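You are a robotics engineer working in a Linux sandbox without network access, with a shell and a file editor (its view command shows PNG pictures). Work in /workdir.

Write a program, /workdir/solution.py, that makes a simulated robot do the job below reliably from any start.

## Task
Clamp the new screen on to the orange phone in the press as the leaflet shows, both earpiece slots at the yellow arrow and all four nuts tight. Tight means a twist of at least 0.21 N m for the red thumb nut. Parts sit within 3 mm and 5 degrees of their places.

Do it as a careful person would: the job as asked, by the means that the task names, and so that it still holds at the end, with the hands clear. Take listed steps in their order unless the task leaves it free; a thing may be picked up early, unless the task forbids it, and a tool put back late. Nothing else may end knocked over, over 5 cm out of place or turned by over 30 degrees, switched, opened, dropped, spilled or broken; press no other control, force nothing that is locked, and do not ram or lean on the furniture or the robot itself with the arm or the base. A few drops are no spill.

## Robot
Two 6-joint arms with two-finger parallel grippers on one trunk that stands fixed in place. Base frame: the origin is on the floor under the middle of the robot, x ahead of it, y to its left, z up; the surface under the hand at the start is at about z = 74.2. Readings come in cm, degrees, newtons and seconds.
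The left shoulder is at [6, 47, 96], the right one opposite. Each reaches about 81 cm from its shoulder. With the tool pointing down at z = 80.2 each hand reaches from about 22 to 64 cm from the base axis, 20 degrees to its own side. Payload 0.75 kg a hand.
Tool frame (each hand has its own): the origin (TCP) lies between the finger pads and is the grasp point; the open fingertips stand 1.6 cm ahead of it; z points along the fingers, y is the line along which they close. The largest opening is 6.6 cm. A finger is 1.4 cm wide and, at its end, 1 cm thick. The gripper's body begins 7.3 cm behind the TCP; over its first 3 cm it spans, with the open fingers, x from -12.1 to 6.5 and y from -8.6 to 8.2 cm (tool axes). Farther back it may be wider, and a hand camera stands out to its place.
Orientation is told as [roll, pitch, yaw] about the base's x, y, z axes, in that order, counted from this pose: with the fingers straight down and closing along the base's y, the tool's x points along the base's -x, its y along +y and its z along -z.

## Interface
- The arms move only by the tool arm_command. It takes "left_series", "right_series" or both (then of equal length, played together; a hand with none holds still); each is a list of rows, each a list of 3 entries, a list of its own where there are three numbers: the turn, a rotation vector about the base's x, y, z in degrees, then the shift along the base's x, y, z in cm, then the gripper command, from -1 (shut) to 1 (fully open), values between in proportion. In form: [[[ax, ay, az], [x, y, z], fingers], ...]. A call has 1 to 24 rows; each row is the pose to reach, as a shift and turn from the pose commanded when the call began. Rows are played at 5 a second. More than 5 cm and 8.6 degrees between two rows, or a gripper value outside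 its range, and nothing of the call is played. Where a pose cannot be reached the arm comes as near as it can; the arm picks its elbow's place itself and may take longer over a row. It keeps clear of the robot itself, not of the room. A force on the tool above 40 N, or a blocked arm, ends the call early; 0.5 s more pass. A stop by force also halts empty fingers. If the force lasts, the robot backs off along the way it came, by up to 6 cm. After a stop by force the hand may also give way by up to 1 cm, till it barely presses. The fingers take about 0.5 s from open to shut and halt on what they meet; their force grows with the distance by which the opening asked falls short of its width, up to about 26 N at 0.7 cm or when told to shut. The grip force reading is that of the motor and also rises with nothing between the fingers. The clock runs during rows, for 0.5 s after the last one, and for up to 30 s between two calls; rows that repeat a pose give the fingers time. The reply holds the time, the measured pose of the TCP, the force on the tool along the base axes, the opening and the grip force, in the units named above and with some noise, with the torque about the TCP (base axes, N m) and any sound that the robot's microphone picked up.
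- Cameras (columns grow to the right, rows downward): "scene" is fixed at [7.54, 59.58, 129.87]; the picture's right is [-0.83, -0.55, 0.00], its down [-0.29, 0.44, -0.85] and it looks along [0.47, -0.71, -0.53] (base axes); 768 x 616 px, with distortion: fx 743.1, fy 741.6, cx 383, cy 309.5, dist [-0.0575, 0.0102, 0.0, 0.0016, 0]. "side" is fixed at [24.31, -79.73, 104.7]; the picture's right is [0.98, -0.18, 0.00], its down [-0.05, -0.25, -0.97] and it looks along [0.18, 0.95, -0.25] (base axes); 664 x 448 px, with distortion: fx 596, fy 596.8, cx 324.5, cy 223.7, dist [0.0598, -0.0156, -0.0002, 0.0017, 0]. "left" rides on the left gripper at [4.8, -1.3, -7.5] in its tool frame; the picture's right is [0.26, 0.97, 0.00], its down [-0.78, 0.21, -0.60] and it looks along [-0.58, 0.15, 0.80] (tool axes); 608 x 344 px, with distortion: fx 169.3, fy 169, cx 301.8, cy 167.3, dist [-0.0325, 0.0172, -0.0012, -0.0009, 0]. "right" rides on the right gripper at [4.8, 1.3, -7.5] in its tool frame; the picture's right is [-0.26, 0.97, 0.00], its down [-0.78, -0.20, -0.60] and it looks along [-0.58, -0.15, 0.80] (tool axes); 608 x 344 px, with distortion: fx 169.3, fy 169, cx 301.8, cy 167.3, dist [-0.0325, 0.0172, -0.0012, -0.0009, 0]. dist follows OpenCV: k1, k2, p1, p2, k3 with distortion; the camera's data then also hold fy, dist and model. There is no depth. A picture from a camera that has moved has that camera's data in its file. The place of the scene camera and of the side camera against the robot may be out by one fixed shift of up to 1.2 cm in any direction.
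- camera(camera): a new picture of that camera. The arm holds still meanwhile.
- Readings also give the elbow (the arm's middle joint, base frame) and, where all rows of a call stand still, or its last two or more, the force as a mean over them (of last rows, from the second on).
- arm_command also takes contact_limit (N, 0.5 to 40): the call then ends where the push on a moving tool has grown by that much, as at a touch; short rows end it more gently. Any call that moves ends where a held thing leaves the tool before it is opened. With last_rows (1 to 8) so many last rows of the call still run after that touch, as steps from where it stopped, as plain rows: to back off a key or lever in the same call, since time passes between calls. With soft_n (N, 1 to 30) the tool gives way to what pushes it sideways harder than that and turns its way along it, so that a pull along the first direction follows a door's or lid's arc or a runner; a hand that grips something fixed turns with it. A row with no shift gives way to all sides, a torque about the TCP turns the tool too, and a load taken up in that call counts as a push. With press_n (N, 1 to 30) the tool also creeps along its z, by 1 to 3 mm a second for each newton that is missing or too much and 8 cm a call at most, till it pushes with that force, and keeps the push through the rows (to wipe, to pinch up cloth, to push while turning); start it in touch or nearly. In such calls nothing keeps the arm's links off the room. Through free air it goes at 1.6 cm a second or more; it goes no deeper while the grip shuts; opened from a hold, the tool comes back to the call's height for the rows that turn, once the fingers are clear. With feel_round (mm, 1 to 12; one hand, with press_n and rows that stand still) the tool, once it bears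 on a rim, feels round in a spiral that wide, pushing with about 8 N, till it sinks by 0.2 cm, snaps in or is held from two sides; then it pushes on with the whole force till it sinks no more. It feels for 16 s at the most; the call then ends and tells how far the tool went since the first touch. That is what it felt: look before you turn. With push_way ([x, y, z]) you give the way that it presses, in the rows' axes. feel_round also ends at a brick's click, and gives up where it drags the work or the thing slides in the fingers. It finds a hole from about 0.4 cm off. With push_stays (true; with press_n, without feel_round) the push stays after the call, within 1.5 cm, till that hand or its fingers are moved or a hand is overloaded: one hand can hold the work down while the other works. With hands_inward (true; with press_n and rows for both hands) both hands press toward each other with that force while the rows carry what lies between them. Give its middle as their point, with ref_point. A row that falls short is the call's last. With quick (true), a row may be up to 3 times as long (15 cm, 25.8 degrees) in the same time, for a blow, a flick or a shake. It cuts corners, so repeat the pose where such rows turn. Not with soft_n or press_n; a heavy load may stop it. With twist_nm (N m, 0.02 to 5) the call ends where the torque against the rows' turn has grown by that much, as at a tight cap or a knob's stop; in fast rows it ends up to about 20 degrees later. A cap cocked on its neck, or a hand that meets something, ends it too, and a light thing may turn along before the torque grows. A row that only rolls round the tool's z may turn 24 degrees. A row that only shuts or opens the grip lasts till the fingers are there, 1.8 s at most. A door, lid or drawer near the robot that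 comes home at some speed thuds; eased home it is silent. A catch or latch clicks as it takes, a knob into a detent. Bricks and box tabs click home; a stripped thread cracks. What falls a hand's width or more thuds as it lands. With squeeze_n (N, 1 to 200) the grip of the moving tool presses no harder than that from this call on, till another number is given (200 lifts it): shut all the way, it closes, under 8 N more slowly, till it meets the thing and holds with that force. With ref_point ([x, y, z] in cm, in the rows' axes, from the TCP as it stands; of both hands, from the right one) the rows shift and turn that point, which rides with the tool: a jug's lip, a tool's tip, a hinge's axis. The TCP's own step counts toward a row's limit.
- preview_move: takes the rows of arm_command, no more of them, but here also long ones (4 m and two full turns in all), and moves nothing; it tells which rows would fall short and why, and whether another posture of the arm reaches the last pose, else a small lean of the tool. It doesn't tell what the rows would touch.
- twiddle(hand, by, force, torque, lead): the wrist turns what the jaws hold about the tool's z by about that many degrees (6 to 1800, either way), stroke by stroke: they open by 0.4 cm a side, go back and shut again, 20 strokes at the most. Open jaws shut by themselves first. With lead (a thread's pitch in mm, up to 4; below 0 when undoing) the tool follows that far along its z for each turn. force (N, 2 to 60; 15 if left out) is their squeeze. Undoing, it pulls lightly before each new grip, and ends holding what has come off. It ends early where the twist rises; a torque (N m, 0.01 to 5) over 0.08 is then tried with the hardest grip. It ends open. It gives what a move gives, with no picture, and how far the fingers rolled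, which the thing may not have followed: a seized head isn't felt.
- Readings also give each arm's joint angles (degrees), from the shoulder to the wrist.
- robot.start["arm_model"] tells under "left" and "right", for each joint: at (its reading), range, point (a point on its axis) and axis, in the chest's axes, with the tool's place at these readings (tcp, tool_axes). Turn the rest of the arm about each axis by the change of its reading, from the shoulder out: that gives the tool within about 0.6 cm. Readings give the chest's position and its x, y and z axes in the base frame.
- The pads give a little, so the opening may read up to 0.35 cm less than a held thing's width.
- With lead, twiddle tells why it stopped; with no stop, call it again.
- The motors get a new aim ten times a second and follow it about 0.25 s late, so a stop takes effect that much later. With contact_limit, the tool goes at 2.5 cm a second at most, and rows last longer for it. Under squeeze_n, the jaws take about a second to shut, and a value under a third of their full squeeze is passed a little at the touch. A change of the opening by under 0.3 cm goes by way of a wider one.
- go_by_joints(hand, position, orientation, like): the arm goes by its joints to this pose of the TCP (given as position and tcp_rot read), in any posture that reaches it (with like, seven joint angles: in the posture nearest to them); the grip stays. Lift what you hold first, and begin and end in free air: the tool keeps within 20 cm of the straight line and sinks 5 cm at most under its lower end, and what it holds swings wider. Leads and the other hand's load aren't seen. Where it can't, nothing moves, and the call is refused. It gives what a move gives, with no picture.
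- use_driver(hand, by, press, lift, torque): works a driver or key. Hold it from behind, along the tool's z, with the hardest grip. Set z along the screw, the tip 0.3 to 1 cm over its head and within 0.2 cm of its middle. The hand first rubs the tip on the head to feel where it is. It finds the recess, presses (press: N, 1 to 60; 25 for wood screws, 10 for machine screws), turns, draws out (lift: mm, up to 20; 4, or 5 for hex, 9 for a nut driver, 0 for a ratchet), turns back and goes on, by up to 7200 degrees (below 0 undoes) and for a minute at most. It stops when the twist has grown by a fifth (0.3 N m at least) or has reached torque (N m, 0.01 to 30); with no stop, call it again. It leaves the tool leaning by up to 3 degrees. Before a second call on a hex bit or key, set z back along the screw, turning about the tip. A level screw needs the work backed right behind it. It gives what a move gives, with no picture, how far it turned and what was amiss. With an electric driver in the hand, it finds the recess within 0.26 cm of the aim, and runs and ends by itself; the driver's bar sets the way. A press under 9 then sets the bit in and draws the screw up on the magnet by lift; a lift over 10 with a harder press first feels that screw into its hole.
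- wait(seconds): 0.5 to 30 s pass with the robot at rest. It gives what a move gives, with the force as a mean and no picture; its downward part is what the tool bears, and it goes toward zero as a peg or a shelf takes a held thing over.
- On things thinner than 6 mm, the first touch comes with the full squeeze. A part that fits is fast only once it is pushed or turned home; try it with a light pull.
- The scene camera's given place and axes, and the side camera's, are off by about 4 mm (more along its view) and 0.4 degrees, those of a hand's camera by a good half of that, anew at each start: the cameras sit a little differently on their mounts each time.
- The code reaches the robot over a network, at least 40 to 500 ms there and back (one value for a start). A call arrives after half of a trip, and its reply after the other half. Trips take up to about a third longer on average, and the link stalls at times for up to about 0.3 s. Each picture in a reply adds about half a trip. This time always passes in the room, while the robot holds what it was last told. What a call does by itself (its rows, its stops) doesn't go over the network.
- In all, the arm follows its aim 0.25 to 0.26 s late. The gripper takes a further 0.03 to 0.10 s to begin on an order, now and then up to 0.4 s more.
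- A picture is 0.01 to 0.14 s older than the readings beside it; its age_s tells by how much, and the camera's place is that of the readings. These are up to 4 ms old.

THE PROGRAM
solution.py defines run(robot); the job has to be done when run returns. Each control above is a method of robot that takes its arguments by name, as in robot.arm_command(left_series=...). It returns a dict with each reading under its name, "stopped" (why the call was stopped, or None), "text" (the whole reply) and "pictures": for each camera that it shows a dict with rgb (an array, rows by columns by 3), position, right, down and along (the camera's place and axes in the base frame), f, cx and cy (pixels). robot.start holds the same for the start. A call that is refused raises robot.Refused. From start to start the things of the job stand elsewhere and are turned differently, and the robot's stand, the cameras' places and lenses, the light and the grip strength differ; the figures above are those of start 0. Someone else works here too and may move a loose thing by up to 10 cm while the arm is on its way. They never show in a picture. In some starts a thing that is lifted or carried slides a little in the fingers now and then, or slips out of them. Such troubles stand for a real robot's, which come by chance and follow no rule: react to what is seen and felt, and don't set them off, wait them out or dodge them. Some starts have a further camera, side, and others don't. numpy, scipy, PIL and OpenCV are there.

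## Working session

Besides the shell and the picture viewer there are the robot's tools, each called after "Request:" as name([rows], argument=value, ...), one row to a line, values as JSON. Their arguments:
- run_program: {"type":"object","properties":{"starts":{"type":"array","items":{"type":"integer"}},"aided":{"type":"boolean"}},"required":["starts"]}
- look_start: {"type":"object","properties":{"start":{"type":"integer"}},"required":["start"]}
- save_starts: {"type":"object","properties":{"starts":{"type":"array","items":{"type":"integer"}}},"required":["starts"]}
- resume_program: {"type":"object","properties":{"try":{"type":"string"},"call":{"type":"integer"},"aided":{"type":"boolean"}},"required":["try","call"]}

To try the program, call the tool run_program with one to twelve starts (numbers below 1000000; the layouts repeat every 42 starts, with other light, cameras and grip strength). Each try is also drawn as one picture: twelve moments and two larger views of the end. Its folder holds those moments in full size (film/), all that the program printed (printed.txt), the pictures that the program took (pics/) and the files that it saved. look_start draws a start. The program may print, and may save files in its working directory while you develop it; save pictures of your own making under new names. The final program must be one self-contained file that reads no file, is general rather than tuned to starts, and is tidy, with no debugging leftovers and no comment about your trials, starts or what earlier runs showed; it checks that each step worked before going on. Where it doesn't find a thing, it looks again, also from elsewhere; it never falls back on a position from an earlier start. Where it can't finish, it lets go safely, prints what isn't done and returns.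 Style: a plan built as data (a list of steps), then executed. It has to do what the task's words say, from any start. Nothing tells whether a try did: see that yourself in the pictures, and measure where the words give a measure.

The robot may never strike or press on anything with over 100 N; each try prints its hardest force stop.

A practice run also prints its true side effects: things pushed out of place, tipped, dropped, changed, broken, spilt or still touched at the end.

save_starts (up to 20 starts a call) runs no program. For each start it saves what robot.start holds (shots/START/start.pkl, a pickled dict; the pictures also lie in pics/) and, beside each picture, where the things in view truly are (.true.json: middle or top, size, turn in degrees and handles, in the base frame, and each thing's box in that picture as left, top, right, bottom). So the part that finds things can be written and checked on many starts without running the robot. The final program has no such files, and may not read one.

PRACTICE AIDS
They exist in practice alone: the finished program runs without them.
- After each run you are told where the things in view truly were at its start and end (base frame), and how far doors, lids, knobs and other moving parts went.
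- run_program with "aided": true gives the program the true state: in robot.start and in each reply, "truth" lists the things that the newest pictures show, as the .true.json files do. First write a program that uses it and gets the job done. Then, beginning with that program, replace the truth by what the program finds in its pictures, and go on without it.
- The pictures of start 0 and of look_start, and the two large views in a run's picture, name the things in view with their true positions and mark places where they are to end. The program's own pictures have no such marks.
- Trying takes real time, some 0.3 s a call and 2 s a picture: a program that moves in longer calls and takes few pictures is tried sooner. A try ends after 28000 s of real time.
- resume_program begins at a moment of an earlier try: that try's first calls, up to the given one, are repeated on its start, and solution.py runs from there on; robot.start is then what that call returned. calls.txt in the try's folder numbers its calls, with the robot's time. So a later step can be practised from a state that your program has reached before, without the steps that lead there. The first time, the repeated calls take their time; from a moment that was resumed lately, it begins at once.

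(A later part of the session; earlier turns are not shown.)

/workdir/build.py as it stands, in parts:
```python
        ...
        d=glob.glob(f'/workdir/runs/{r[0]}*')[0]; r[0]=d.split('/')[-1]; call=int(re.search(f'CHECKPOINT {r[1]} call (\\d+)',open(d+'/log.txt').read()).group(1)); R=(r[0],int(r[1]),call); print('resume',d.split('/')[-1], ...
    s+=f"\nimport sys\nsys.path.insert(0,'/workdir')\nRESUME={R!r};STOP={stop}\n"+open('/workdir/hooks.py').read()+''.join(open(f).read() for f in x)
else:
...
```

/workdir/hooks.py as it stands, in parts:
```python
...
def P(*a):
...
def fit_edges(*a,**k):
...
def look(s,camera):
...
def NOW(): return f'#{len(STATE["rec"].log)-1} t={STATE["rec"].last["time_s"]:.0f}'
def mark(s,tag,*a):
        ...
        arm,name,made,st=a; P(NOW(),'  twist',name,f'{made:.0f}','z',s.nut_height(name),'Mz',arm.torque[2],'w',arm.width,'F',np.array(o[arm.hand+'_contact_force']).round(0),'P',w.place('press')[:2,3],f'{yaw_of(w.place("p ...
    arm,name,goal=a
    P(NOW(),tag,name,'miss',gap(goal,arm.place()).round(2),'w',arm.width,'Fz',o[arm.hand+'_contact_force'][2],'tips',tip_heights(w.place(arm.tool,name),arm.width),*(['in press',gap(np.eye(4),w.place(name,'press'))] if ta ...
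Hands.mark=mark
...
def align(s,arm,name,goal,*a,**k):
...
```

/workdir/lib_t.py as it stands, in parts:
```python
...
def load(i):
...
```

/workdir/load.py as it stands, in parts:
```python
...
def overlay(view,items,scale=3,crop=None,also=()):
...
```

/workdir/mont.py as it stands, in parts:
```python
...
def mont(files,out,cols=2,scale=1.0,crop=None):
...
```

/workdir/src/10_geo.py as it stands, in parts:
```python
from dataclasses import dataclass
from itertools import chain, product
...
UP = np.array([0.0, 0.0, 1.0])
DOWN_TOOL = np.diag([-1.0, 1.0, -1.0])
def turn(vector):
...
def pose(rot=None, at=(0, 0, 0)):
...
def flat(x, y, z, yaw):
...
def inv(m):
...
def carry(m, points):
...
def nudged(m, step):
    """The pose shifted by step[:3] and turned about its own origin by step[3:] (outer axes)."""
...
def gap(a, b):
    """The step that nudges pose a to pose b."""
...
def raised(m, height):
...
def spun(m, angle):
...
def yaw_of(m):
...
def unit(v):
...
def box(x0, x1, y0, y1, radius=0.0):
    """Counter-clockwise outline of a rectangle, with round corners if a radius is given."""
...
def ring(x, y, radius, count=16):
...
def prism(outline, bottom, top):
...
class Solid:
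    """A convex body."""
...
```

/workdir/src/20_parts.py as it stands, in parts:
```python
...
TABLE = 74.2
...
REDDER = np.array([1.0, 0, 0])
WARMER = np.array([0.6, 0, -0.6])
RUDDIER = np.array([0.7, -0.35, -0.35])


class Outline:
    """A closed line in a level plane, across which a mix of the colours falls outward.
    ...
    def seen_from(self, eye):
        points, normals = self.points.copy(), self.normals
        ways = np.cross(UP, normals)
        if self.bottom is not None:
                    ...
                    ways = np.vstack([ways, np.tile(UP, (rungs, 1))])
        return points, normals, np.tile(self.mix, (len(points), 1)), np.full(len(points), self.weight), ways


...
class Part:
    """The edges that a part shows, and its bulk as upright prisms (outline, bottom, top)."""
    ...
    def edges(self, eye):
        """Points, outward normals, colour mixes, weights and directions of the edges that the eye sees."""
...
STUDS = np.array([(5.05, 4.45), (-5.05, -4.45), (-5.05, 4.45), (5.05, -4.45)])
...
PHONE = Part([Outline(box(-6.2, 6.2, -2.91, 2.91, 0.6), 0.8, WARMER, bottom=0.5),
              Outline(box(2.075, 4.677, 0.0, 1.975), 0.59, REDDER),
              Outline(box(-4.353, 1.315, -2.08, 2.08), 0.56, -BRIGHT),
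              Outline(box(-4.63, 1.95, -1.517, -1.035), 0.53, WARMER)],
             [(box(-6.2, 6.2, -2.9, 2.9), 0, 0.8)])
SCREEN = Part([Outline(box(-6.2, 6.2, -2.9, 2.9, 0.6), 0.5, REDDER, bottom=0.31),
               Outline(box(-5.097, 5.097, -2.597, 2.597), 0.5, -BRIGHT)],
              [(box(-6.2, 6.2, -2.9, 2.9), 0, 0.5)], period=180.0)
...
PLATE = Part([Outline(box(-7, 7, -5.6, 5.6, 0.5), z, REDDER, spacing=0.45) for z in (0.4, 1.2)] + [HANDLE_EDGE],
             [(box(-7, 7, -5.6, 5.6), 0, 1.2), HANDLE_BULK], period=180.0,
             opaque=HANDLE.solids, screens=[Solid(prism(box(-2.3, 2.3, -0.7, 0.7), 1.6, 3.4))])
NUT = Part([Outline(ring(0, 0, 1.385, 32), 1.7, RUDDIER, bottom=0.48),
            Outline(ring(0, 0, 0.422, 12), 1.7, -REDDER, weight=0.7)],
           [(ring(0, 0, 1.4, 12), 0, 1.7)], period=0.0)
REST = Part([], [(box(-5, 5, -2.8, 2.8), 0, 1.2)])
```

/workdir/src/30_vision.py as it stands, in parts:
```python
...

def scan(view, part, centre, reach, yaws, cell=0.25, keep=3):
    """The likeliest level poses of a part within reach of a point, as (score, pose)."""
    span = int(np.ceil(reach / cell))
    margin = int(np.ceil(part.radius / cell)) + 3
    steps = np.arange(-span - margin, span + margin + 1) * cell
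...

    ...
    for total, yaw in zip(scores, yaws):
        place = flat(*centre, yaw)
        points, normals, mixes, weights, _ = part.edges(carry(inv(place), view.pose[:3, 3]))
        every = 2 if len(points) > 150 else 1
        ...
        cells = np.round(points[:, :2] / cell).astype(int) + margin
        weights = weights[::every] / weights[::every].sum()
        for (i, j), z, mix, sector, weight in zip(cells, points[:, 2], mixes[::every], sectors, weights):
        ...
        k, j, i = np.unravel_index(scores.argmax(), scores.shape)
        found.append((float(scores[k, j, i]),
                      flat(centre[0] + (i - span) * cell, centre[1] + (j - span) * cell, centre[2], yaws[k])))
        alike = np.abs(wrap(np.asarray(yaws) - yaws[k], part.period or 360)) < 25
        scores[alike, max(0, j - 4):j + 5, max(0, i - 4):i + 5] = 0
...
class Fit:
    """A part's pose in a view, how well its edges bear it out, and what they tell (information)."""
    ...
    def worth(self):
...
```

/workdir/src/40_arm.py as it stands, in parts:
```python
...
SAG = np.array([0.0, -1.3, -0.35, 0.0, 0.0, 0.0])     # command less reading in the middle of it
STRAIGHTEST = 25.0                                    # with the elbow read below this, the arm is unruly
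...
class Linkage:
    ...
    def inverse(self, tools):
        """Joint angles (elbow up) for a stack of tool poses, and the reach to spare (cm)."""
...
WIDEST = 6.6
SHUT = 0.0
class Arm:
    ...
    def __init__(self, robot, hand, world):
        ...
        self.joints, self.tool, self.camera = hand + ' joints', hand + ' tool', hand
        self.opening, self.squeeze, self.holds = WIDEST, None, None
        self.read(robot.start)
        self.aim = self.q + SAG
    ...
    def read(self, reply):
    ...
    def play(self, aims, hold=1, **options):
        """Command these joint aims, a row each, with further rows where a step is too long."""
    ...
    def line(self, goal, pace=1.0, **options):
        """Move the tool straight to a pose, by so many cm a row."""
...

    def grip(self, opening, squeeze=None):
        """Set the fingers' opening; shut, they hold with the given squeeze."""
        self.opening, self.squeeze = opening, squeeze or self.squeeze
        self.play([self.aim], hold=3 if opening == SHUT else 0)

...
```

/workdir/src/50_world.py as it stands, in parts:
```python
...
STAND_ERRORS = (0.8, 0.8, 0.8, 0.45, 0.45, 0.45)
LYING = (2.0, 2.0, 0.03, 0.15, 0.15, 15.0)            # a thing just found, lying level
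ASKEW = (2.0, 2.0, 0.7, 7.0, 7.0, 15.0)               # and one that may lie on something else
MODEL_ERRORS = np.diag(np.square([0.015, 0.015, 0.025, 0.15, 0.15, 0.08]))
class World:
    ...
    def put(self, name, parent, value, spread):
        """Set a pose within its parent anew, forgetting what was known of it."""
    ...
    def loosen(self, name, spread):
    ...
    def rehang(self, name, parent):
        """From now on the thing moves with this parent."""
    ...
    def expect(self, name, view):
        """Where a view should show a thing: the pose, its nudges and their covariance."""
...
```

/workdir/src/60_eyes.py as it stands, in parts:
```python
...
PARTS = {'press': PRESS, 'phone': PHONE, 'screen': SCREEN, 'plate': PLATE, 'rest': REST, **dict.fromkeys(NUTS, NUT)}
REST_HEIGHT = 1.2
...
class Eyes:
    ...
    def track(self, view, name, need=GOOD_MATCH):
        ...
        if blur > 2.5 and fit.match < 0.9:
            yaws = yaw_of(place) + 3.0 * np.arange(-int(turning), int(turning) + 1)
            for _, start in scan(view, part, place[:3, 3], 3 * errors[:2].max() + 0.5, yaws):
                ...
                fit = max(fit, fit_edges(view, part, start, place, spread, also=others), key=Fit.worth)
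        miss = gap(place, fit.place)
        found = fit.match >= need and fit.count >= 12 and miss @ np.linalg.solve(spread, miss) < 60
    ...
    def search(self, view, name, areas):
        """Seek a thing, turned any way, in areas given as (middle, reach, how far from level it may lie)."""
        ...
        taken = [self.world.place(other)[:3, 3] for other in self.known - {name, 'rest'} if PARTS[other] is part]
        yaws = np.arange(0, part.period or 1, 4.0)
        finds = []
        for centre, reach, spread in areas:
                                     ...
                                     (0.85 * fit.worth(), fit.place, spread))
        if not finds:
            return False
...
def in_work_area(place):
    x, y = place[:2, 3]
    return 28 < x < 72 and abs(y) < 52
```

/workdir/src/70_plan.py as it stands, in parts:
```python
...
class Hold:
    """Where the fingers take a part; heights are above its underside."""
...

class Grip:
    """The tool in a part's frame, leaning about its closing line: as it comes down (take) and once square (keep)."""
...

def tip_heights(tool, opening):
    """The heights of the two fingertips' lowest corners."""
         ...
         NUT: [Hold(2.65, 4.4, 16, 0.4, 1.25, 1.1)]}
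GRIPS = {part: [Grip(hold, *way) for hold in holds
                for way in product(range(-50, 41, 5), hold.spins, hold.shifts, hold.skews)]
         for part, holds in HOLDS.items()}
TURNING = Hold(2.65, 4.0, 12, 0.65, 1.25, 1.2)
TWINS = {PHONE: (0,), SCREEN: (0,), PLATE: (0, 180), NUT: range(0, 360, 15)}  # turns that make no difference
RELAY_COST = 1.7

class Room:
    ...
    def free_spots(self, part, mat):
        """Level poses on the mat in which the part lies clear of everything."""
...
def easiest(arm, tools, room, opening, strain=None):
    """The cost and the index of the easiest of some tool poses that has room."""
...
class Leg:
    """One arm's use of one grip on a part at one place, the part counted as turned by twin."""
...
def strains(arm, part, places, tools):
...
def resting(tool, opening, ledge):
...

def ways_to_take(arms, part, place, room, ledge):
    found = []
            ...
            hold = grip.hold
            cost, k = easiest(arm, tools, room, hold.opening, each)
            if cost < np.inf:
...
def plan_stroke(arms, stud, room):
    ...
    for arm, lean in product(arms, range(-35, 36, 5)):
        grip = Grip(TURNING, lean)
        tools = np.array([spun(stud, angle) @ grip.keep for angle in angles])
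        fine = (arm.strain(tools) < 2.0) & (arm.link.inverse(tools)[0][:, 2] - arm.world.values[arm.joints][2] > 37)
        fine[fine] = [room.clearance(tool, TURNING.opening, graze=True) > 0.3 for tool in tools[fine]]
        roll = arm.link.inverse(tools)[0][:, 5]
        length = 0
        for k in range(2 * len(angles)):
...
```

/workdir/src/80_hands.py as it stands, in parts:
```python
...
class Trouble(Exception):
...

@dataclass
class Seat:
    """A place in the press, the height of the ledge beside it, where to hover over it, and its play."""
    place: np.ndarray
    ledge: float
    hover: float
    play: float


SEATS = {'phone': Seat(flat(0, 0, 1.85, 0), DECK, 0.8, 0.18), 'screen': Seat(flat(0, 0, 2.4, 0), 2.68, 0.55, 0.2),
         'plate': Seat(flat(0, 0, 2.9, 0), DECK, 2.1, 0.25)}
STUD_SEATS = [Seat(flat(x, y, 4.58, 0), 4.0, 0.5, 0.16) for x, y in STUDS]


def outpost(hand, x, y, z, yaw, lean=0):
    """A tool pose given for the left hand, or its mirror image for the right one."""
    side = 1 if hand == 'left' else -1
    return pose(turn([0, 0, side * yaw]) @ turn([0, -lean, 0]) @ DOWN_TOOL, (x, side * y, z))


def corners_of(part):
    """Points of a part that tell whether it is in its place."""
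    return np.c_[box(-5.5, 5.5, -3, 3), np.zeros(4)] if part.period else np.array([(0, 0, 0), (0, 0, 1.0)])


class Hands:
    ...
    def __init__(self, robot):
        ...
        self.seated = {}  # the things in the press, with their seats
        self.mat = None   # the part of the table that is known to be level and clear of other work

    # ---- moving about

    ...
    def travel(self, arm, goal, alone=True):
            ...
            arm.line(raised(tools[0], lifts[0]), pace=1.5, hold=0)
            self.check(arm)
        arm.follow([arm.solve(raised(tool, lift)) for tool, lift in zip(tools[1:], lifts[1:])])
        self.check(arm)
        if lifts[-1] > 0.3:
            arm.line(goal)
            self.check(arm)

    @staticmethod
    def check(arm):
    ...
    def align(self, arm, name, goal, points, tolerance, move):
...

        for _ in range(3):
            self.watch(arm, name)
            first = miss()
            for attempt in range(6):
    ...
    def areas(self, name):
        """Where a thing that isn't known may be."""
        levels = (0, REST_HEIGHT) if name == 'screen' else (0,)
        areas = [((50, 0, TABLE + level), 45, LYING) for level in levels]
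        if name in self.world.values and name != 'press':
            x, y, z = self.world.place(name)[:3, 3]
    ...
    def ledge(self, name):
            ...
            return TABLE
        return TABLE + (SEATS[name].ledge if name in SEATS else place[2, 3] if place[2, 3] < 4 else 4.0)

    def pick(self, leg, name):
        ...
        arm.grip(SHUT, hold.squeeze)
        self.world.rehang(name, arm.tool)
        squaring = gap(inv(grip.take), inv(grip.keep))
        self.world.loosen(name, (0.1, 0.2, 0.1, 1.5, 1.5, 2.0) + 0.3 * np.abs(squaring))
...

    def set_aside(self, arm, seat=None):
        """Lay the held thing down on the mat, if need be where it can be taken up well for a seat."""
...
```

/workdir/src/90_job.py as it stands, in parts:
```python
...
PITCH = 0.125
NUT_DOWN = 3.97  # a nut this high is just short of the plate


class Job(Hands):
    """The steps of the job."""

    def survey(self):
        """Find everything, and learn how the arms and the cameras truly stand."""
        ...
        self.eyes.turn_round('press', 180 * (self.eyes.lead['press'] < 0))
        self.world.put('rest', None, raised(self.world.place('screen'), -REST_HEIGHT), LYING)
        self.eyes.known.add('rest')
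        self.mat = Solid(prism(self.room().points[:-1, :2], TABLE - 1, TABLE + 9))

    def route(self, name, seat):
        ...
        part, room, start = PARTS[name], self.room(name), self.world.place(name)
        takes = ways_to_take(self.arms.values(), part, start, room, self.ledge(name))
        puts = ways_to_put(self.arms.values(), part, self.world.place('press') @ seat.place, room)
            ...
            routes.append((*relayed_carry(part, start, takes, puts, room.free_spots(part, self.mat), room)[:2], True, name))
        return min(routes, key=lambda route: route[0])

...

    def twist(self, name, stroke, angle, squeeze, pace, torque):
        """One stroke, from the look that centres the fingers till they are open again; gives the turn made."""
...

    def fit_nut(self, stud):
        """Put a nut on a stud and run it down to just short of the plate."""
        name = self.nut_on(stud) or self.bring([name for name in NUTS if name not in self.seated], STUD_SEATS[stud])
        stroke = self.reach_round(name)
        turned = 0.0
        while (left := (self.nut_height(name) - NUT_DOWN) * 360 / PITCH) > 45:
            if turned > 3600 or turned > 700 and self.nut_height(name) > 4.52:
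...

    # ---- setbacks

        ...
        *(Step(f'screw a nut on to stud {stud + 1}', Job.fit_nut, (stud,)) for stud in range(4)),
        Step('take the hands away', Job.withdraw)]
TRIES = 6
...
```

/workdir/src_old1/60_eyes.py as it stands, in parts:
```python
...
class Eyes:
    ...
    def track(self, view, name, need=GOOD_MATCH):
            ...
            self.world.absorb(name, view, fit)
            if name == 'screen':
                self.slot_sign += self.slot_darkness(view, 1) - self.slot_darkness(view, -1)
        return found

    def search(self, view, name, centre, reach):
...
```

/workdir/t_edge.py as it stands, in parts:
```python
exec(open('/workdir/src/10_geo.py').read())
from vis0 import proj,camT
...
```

View /workdir/v.png

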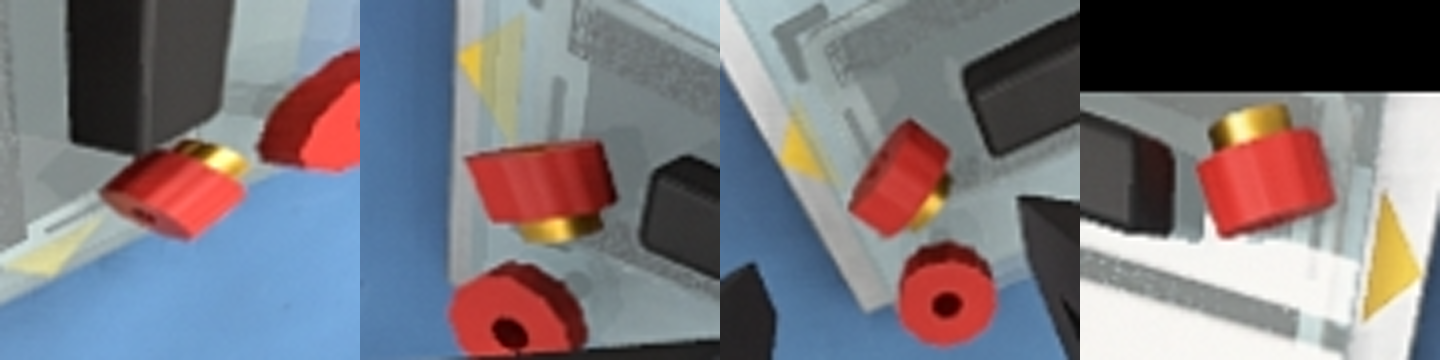

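```bash
cd /workdir; cat > ed.py <<'E'
def sub(f,a,b):
    f='/workdir/'+f; s=open(f).read(); assert s.count(a)==1,(f,a,s.count(a)); open(f,'w').write(s.replace(a,b))
def between(f,a,b,new):
    f='/workdir/'+f; s=open(f).read(); assert s.count(a)==1,(f,a,s.count(a)); i=s.index(a); j=s.index(b,i) if b else len(s); open(f,'w').write(s[:i]+new+s[j:])
E
python - <<'E'
from ed import *
sub('src/10_geo.py','from dataclasses import dataclass','from dataclasses import dataclass, replace')
f='src/20_parts.py'
sub(f,"RUDDIER = np.array([0.7, -0.35, -0.35])\n","RUDDIER = np.array([0.7, -0.35, -0.35])\nYELLOWER = np.array([0, 0.8, -0.8])\n")
between(f,"        points, normals = self.points.copy(), self.normals\n","        return points, normals, np.tile(self.mix, (len(points), 1))",'''        points, normals, ways = self.points, self.normals, np.cross(UP, self.normals)
        if self.bottom is not None:
            top = points[0, 2]
            facing = ((eye - points) * normals).sum(1) > 0
            upper, lower = facing != (eye[2] > top), facing != (eye[2] < self.bottom)
            points = np.vstack([points[upper], points[lower] + (self.bottom - top) * UP])
            normals = np.vstack([normals[upper] + UP, normals[lower] - UP])
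            ways = np.vstack([ways[upper], ways[lower]])
            rungs = int((top - self.bottom) / 0.3) - 1
            if rungs > 2 and facing.any():
                rays = self.corners - eye[:2]
                ahead = rays.mean(0)
                angles = np.arctan2(rays @ [-ahead[1], ahead[0]], rays @ ahead)
                for k, sign in ((angles.argmax(), 1), (angles.argmin(), -1)):
                    heights = np.linspace(self.bottom + 0.2, top - 0.2, rungs)
                    points = np.vstack([points, np.c_[np.tile(self.corners[k], (rungs, 1)), heights]])
                    normals = np.vstack([normals, np.tile(sign * unit([-rays[k, 1], rays[k, 0], 0]), (rungs, 1))])
                    ways = np.vstack([ways, np.tile(UP, (rungs, 1))])
''')
between(f,"NUT = Part(","REST = ",'''NUT = Part([Outline(ring(0, 0, 1.385, 32), 1.7, RUDDIER, bottom=0.48),
            Outline(ring(0, 0, 0.8, 20), 0.48, YELLOWER, bottom=0.0, weight=0.7)]
           + [Outline(ring(0, 0, 0.422, 12), z, -REDDER, weight=0.7) for z in (0.0, 1.7)],
           [(ring(0, 0, 1.4, 12), 0, 1.7)], period=0.0,
           screens=[Solid(prism(ring(0, 0, 1.34), 0.49, 1.69)), Solid(prism(ring(0, 0, 0.77), 0.01, 0.5))])
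UPSIDE_DOWN = pose(turn([180, 0, 0]), (0, 0, 1.7))  # a nut that has tumbled, in a level frame under it
ON_SIDE = pose(turn([90, 0, 0]), (0, 1.1, 1.35))
NUT_ON_SIDE = Part([], [(box(-1.4, 1.4, -0.6, 1.1), 0, 2.8)])
''')
f='src/30_vision.py'
sub(f,'''def scan(view, part, centre, reach, yaws, cell=0.25, keep=3):
    """The likeliest level poses of a part within reach of a point, as (score, pose)."""''','''def scan(view, part, centre, reach, lie, yaws, cell=0.25, keep=3):
    """The likeliest poses of a part within reach of a point: it lies as given, turned by one of the yaws."""''')
sub(f,"margin = int(np.ceil(part.radius / cell)) + 3","margin = int(np.ceil(np.linalg.norm(carry(lie, part.cloud)[:, :2], axis=1).max() / cell)) + 3")
between(f,"        place = flat(*centre, yaw)\n","        weights = weights[::every]",'''        place, eye = flat(0, 0, 0, yaw) @ lie, view.pose[:3, 3] - centre
        points, normals, mixes, weights, ways = part.edges(carry(inv(place), eye))
        every = 2 if len(points) > 150 else 1
        points = carry(place, points[::every])
        across = np.cross(ways[::every] @ place[:3, :3].T, points - eye)
        across *= np.sign((across @ place[:3, :3] * normals[::every]).sum(1))[:, None]
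        sectors = np.round(np.arctan2(across[:, 1], across[:, 0]) * 12 / np.pi).astype(int) % 24
        cells = np.round(points[:, :2] / cell).astype(int) + margin
''')
sub(f,'''        found.append((float(scores[k, j, i]),
                      flat(centre[0] + (i - span) * cell, centre[1] + (j - span) * cell, centre[2], yaws[k])))
''','''        found.append(flat(centre[0] + (i - span) * cell, centre[1] + (j - span) * cell, centre[2], yaws[k]) @ lie)
''')
f='src/50_world.py'
sub(f,"ASKEW = (2.0, 2.0, 0.7, 7.0, 7.0, 15.0)               # and one","PERCHED = (2.0, 2.0, 0.6, 0.15, 0.15, 15.0)           # one that may lie on a stand,\nASKEW = (2.0, 2.0, 0.7, 7.0, 7.0, 15.0)               # and one")
sub(f,"# a thing just found, lying level","# a thing just found that lies on the table,")
sub(f,"# and one that may lie on something else","# and one that may lie on anything")
f='src/60_eyes.py'
between(f,"            yaws = yaw_of(place) + 3.0","        miss = gap(place, fit.place)",'''            yaws = 3.0 * np.arange(-int(turning), int(turning) + 1)
            for start in scan(view, part, place[:3, 3], 3 * errors[:2].max() + 0.5, pose(place[:3, :3]), yaws):
                fit = max(fit, fit_edges(view, part, start, place, spread, also=others), key=Fit.worth)
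''')
between(f,"        yaws = np.arange(0, part.period or 1, 4.0)\n","        if not finds:",'''        lies = [(np.eye(4), np.arange(0, part.period or 1, 4.0))]
        if part is NUT and name in self.world.values:
            lies += [(UPSIDE_DOWN, [0.0]), (ON_SIDE, np.arange(0, 360, 15.0))]
        finds = []
        for (centre, reach, spread), (lie, yaws) in product(areas, lies):
            for start in scan(view, part, np.array(centre), reach, lie, yaws, 0.25 if part is NUT else 0.35, keep=8):
                if in_work_area(start) and all(np.linalg.norm(start[:3, 3] - at) > 2.2 for at in taken):
                    self.world.put('guess', None, start, spread)
                    fit = fit_edges(view, part, start, start, self.world.expect('guess', view)[2], also=others)
                    if fit.match > 0.75 and fit.count > 0.4 * fit.total:
                        place = nudged(start, gap(start, fit.place) * (np.array(spread) > 0.65))
                        finds.append((fit.worth() * (0.85 if spread is ASKEW else 1), place, spread))
''')
sub(f,"return 28 < x < 72 and abs(y) < 52","return 28 < x < 68 and abs(y) < 48")
f='src/70_plan.py'
between(f,"class Grip:","def tip_heights",'''@dataclass
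class Grip:
    """The tool in a part's frame, as it comes down (take) and once the fingers have squared the part (keep)."""
    hold: Hold
    lean: float
    take: np.ndarray
    keep: np.ndarray
    cost: float


def make_grip(hold, lean, spin=0, shift=0, skew=(0, 0)):
    """A grip in which the tool leans about its closing line."""
    rot = turn([0, 0, spin]) @ turn([0, lean, 0]) @ DOWN_TOOL
    beyond = (hold.middle - hold.floor - 0.7 * abs(rot[2, 0])) / -rot[2, 2] if abs(lean) < 55 else 0.4
    keep = pose(rot, np.array([shift, 0, hold.middle]) + (beyond - 1.6) * rot[:, 2])
    pivot = pose(at=hold.middle * UP)
    take = pivot @ pose(turn([0, 0, skew[0]]) @ turn([skew[1], 0, 0])) @ inv(pivot) @ keep
    take = raised(take, min(0.0, hold.ceiling - 0.15 - tip_heights(take, hold.width).max()))
    cost = (hold.cost + (min(abs(lean), 50) / 25) ** 2 + 0.25 * (lean < 0) + 0.3 * shift ** 2 + abs(skew[1]) / 3.5
            + abs(skew[0]) * 0.15 / (hold.opening - hold.width) ** 0.8)
    return Grip(hold, lean, take, keep, cost)


''')
sub(f,"GRIPS = {part: [Grip(hold, *way)","GRIPS = {part: [make_grip(hold, *way)")
sub(f,"TWINS = {PHONE: (0,), SCREEN: (0,), PLATE: (0, 180), NUT: range(0, 360, 15)}  # turns that make no difference\n",
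'''TIPPING = Hold(2.65, 4.4, 16, 0.0, 1.1, np.inf)  # a tumbled nut, from beside or below its top
TIPPING_GRIPS = [make_grip(TIPPING, sign * lean) for sign in (1, -1) for lean in range(60, 145, 10)]
# The turns of a part that make no difference.
TWINS = {PHONE: (0,), SCREEN: (0,), PLATE: (0, 180), NUT: range(0, 360, 15), NUT_ON_SIDE: (0,)}
''')
between(f,"def ways_to_take(","            cost, k = easiest(arm, tools, room, hold.opening, each)",'''def ways_to_take(arms, part, place, room, ledge, grips):
    found = []
    for arm in arms:
        poses, strain = strains(arm, part, [place], [grip.take for grip in grips])
        strain += 8 * (part is NUT) * np.abs(poses[..., 2, 1])  # the fingers should close level
        for grip, tools, each in zip(grips, poses[0], strain[0]):
            hold = grip.hold
''')
sub(f,"grip = Grip(TURNING, lean)","grip = make_grip(TURNING, lean)")
sub(f,"""        fine = (arm.strain(tools) < 2.0) & (arm.link.inverse(tools)[0][:, 2] - arm.world.values[arm.joints][2] > 37)
""","""        _, _, elbow, _, _, roll = (arm.link.inverse(tools)[0] - arm.world.values[arm.joints]).T
        fine = (arm.strain(tools) < 2.0) & (elbow > STRAIGHTEST + 12)
""")
sub(f,"        roll = arm.link.inverse(tools)[0][:, 5]\n","")
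f='src/40_arm.py'
sub(f,"        self.opening, self.squeeze, self.holds = WIDEST, None, None\n","        self.opening, self.squeeze = WIDEST, None\n        self.holds, self.hold = None, None  # the thing in hand, and how it was taken\n")
sub(f,"self.play([self.aim], hold=3 if opening == SHUT else 0)","self.play([self.q + SAG if self.stopped else self.aim], hold=3 if opening == SHUT else 0)")
sub(f,"    def grip(self,",'''    def jiggle(self):
        """Rock the wrist a little, so that a thing that is pressed on the rim of its place drops in."""
        self.play([self.aim + np.sin(a / 4) * np.r_[0, 0, 0, np.sin(a), np.cos(a), 0.7 * np.sin(1.5 * a)]
                   for a in np.linspace(0, 4 * np.pi, 21)[1:]])

    def grip(self,''')
f='src/80_hands.py'
sub(f,"""        self.mat = None   # the part of the table that is known to be level and clear of other work
""","""        self.mat = None   # the part of the table that is known to be level and clear of other work
        self.view, self.press_seen = None, False  # the last look of a hand's camera
""")
sub(f,"""        levels = (0, REST_HEIGHT) if name == 'screen' else (0,)
        areas = [((50, 0, TABLE + level), 45, LYING) for level in levels]
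""","""        areas = [((50, 0, TABLE), 45, LYING)]
        if name == 'screen':
            areas = [((50, 0, TABLE + level), 45, PERCHED) for level in (REST_HEIGHT, 0)]
""")
sub(f,"""        return TABLE + (SEATS[name].ledge if name in SEATS else place[2, 3] if place[2, 3] < 4 else 4.0)
""","""        return TABLE + (SEATS[name].ledge if name in SEATS else min(carry(place, NUT.cloud)[:, 2].min(), 4.0))

    def note_rest(self):
        \"\"\"The screen's rest can't be seen under it, but shows in how high it lies.\"\"\"
        screen = self.world.place('screen')
        if self.ledge('screen') == TABLE and screen[2, 3] > TABLE + REST_HEIGHT / 2:
            self.world.put('rest', None, flat(*screen[:2, 3], TABLE, yaw_of(screen)), LYING)
            self.eyes.known.add('rest')
""")
sub(f,"""        self.world.rehang(name, arm.tool)
""","""        if name == 'screen':
            self.note_rest()
        self.world.rehang(name, arm.tool)
""")
sub(f,"""            self.check(arm)
            self.watch(arm, name)
            self.mark('seated', arm, name, goal())
""","""            self.check(arm)
            if gap(goal(), arm.place())[2] > 0.15:
                self.mark('jiggle', arm, name, goal())
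                arm.jiggle()
                self.check(arm)
            self.watch(arm, name)
            self.mark('seated', arm, name, goal())
""")
sub(f,"""        for _ in range(3):
            arm.line(goal(seat.hover))""","""        for _ in range(5):
            arm.line(goal(seat.hover))""")
between(f,"    def set_aside(","        self.watch(arm, name)\n        self.mark('aside'",'''    def set_aside(self, arm, seat):
        """Lay the held thing down on the mat, where it can be taken up well for a seat."""
        name, arms = arm.holds, self.arms.values()
        part, room, keep, lie = PARTS[name], self.room(name), self.world.place(arm.tool, name), np.eye(4)
        if arm.hold is TIPPING:  # on its side, from where another quarter turn stands it up
            part, lie = NUT_ON_SIDE, min((spun(ON_SIDE, a) for a in range(0, 360, 5)), key=lambda m: (m @ keep)[2, 2])
            nexts = [Leg(0.0, other, replace(grip, keep=spun(ON_SIDE, twin) @ grip.keep), 0)
                     for other, grip, twin in product(arms, GRIPS[NUT], (90, 270)) if grip.lean in (-50, -45, 40)]
        else:
            nexts = ways_to_put(arms, part, self.world.place('press') @ seat.place, room)
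        held = [Leg(0.0, arm, Grip(arm.hold, 0, lie @ keep, lie @ keep, 0.0), 0)]
        spots, start = room.free_spots(part, self.mat), self.world.place(name)
        spot = relayed_carry(part, start, held, nexts, spots, room)[2]
        spot = relayed_carry(part, start, held, held, spots, room)[2] if spot is None else spot
        if spot is None:
            raise Trouble(f'there is no room to set the {name} down')
        tool = resting(spot @ lie @ keep, arm.width, TABLE)
        self.travel(arm, raised(tool, 2.5))
        self.check_hold(arm)
        tool = resting(spot @ lie @ self.world.place(arm.tool, name), arm.width, TABLE)
        arm.line(raised(tool, -0.25), pace=0.5, free=False)
        place = self.world.place(name) @ inv(lie)
        self.let_go(arm)
        self.world.put(name, None, flat(*place[:2, 3], TABLE, yaw_of(place)) @ lie, (0.5, 0.5, *LYING[2:5], 3))
''')
f='src/90_job.py'
sub(f,"""        self.world.put('rest', None, raised(self.world.place('screen'), -REST_HEIGHT), LYING)
        self.eyes.known.add('rest')
""","        self.note_rest()\n")
between(f,"        takes = ways_to_take(","        return min(routes",'''        arms, ledge = self.arms.values(), self.ledge(name)
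        takes = ways_to_take(arms, part, start, room, ledge, GRIPS[part])
        puts = ways_to_put(arms, part, self.world.place('press') @ seat.place, room)
        routes = [(*direct_carry(takes, puts), False, name)]
        if routes[0][0] > RELAY_COST + 1:
            spots = room.free_spots(part, self.mat)
            routes.append((*relayed_carry(part, start, takes, puts, spots, room)[:2], True, name))
        if part is NUT and start[2, 2] < 0.7:
            leg = min(ways_to_take(arms, part, start, room, ledge, TIPPING_GRIPS), key=lambda leg: leg.cost)
            routes.append((leg.cost + 4 * RELAY_COST, leg, True, name))
''')
sub(f,"""        for _ in range(3):
            cost, leg""","""        for _ in range(4):
            cost, leg""")
between(f,"    def twist(","    def fit_nut(",'''    def take_nut(self, name, stroke, squeeze):
        arm = stroke.arm
        self.align(arm, name, lambda: self.stroke_pose(name, stroke), [(0, 0, 1.6)], 0.16, arm.line)
        arm.grip(SHUT, squeeze)
        self.check_nut(arm, name)

    def check_nut(self, arm, name):
        self.check(arm)
        if abs(arm.width - TURNING.width) > 0.4:
            raise Trouble(f'the fingers are not on the {name}')

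    def leave_nut(self, name, stroke, angle):
        """Open the fingers at the end of a stroke."""
        stroke.arm.grip(TURNING.opening)
        self.world.values[name][2, 3] -= PITCH * angle / 360
        self.world.loosen(name, (0, 0, 0.01 + 0.2 * PITCH * angle / 360, 0, 0, 0))
        self.world.loosen('press', 3 * JOSTLED)

''')
between(f,"        turned = 0.0\n        while (left","    # ---- setbacks",'''        arm, turned = stroke.arm, 0.0
        while True:
            self.take_nut(name, stroke, TURNING.squeeze)
            left = (self.nut_height(name) - NUT_DOWN) * 360 / PITCH
            angle = np.clip(left, 0, stroke.sweep)
            self.swing(name, stroke, 0, angle, 16)
            self.mark('twist', arm, name, angle, arm.stopped)
            self.check_nut(arm, name)
            firm = arm.torque[2] > TIGHT
            self.leave_nut(name, stroke, angle)
            if left - angle < 90 or firm:
                break
            turned += angle
            if turned > 3600:
                raise Trouble(f'the {name} does not go down its stud')
            self.swing(name, stroke, angle, 0, 21)
            self.check(arm)
        self.rise(arm, 3)

    def tighten_nut(self, name):
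        """Turn a nut in steps that get shorter as its twist grows, till it is tight; gives the turn made."""
        stroke = self.reach_round(name)
        arm, turned, twists = stroke.arm, 0.0, [0.1]
        while turned < 2000:
            self.take_nut(name, stroke, HARD_GRIP)
            angle, tight = 0.0, False
            while angle < stroke.sweep and not tight:
                step = min(np.clip((TIGHT - max(twists[-2:])) / STIFFNESS, 6, 28), stroke.sweep - angle)
                self.swing(name, stroke, angle, angle + step, 10)
                self.check_nut(arm, name)
                angle += step
                twists.append(arm.torque[2])
                tight = twists[-1] > TIGHT or np.median(twists[-7:]) > FIRM
            self.mark('tight', arm, name, angle, twists)
            self.leave_nut(name, stroke, angle)
            turned += angle
            if tight:
                self.rise(arm, 3)
                return turned
            self.swing(name, stroke, angle, 0, 21)
            self.check(arm)
        raise Trouble(f'the {name} does not get tight')

    def tighten(self):
        """Go round the nuts crosswise till all of them are found tight in a row."""
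        firm = 0
        for stud in (3, 2, 1, 0) * 5:
            self.fit_nut(stud, run_down=False)
            firm = firm + 1 if self.tighten_nut(self.nut_on(stud)) < GIVE else 1
            if firm == len(STUDS):
                return
        raise Trouble('the nuts keep giving')

''')
sub(f,"    def fit_nut(self, stud):","    def fit_nut(self, stud, run_down=True):")
sub(f,"        stroke = self.reach_round(name)\n        arm, turned = stroke.arm, 0.0\n","        if not run_down and self.nut_height(name) < NUT_DOWN + 0.3:\n            return\n        stroke = self.reach_round(name)\n        arm, turned = stroke.arm, 0.0\n")
sub(f,"""NUT_DOWN = 3.97  # a nut this high is just short of the plate
""","""NUT_DOWN = 3.97    # a nut this high is just short of the plate
HARD_GRIP = 40
TIGHT = 0.42       # N m as read: the 0.21 asked for, the wrist's friction and a margin
FIRM = 0.33        # enough too, where a weak grip slips before that
STIFFNESS = 0.012  # N m for each degree, once a nut bears on the plate
GIVE = 50          # how far the hand turns on a nut that is tight already
""")
sub(f,"        Step('take the hands away'","        Step('tighten the nuts', Job.tighten),\n        Step('take the hands away'")
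sub('hooks.py',"    arm,name,goal=a\n","""    if tag=='tight':
        arm,name,angle,tw=a; P(NOW(),'  tight',name,f'{angle:.0f} z',s.nut_height(name),'w',arm.width,'G',o[arm.hand+'_grasp_force'],'P',w.place('press')[:2,3],f'{yaw_of(w.place("press")):.1f}',' '.join(f'{100*t:.0f}' for t in tw[-14:])); return
    arm,name,goal=a
""")
E
cat > t6.py <<'E'
from load import *
import time
L=pickle.load(open('runs/022_start2/log.pkl','rb'))
import json
d=pickle.load(open('runs/019_start2/ck_8.pkl','rb'))
def pic(f):
    j=json.load(open(f[:-4]+'.json')); j['rgb']=cv2.imread(f)[...,::-1].copy(); return j
print(json.load(open('runs/022_start2/pics/578_right.json')).keys())
class R: pass
fs=sorted(glob.glob('runs/022_start2/pics/*.png'))[:18]; ims=[]
for f in fs:
    r=R(); r.start=d['start']; job=Job(r); w=job.world; import copy; e=copy.deepcopy(d)
    w.values,w.parents,w.slots,w.cov=e['values'],e['parents'],e['slots'],e['cov']; job.eyes.known=e['known']; job.seated={n:STUD_SEATS[0] for n in e['seated']}
    w.loosen('press',(.3,.3,0,0,0,2)); job.forget('nut 1'); cam=f[:-4].split('_')[-1]; p=pic(f); r.camera=lambda camera:{'pictures':{camera:p}}
    for a in job.arms.values(): a.width=6.6
    v=job.eyes.look(cam); job.watch_press(v,'nut 1'); t=time.time(); ok=job.eyes.search(v,'nut 1',job.areas('nut 1')); M=w.place('nut 1','press')
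    print(f[-14:],ok,f'{time.time()-t:.1f}s',*( [carry(M,(0,0,1.1)).round(2),M[:3,2].round(2)] if ok else []))
    if ok: ims.append(overlay(v,[(NUT,w.place('nut 1'))],4,(240,240)))
from mont import mont
mont(ims,'v.png',6)
E
python t6.py
```

```text
dict_keys(['position', 'right', 'down', 'along', 'f', 'cx', 'cy', 'fy', 'dist', 'model', 'age_s'])
/578_right.png True 6.8s [5.25 1.09 4.69] [ 0.46 -0.89 -0.01]
/580_right.png True 6.5s [5.2  1.07 4.69] [ 0.47 -0.88 -0.  ]
/583_scene.png False 4.9s
s/584_side.png True 4.2s [7.03 1.65 4.07] [ 0.47 -0.88  0.01]
s/586_left.png False 5.3s
s/588_left.png False 5.2s
s/590_left.png True 8.1s [5.08 0.93 4.79] [ 0.49 -0.87  0.  ]
s/592_left.png False 5.6s
s/594_left.png False 4.9s
s/596_left.png False 4.3s
s/599_left.png False 4.7s
/604_right.png False 5.1s
/606_right.png False 6.1s
/608_right.png True 7.8s [5.   0.99 4.52] [ 0.48 -0.88  0.04]
/610_right.png True 7.4s [4.92 0.81 5.17] [ 0.46 -0.89 -0.01]
/612_right.png False 6.2s
/614_right.png False 5.4s
/617_right.png True 8.4s [4.87 0.78 5.28] [ 0.47 -0.88 -0.04]
```

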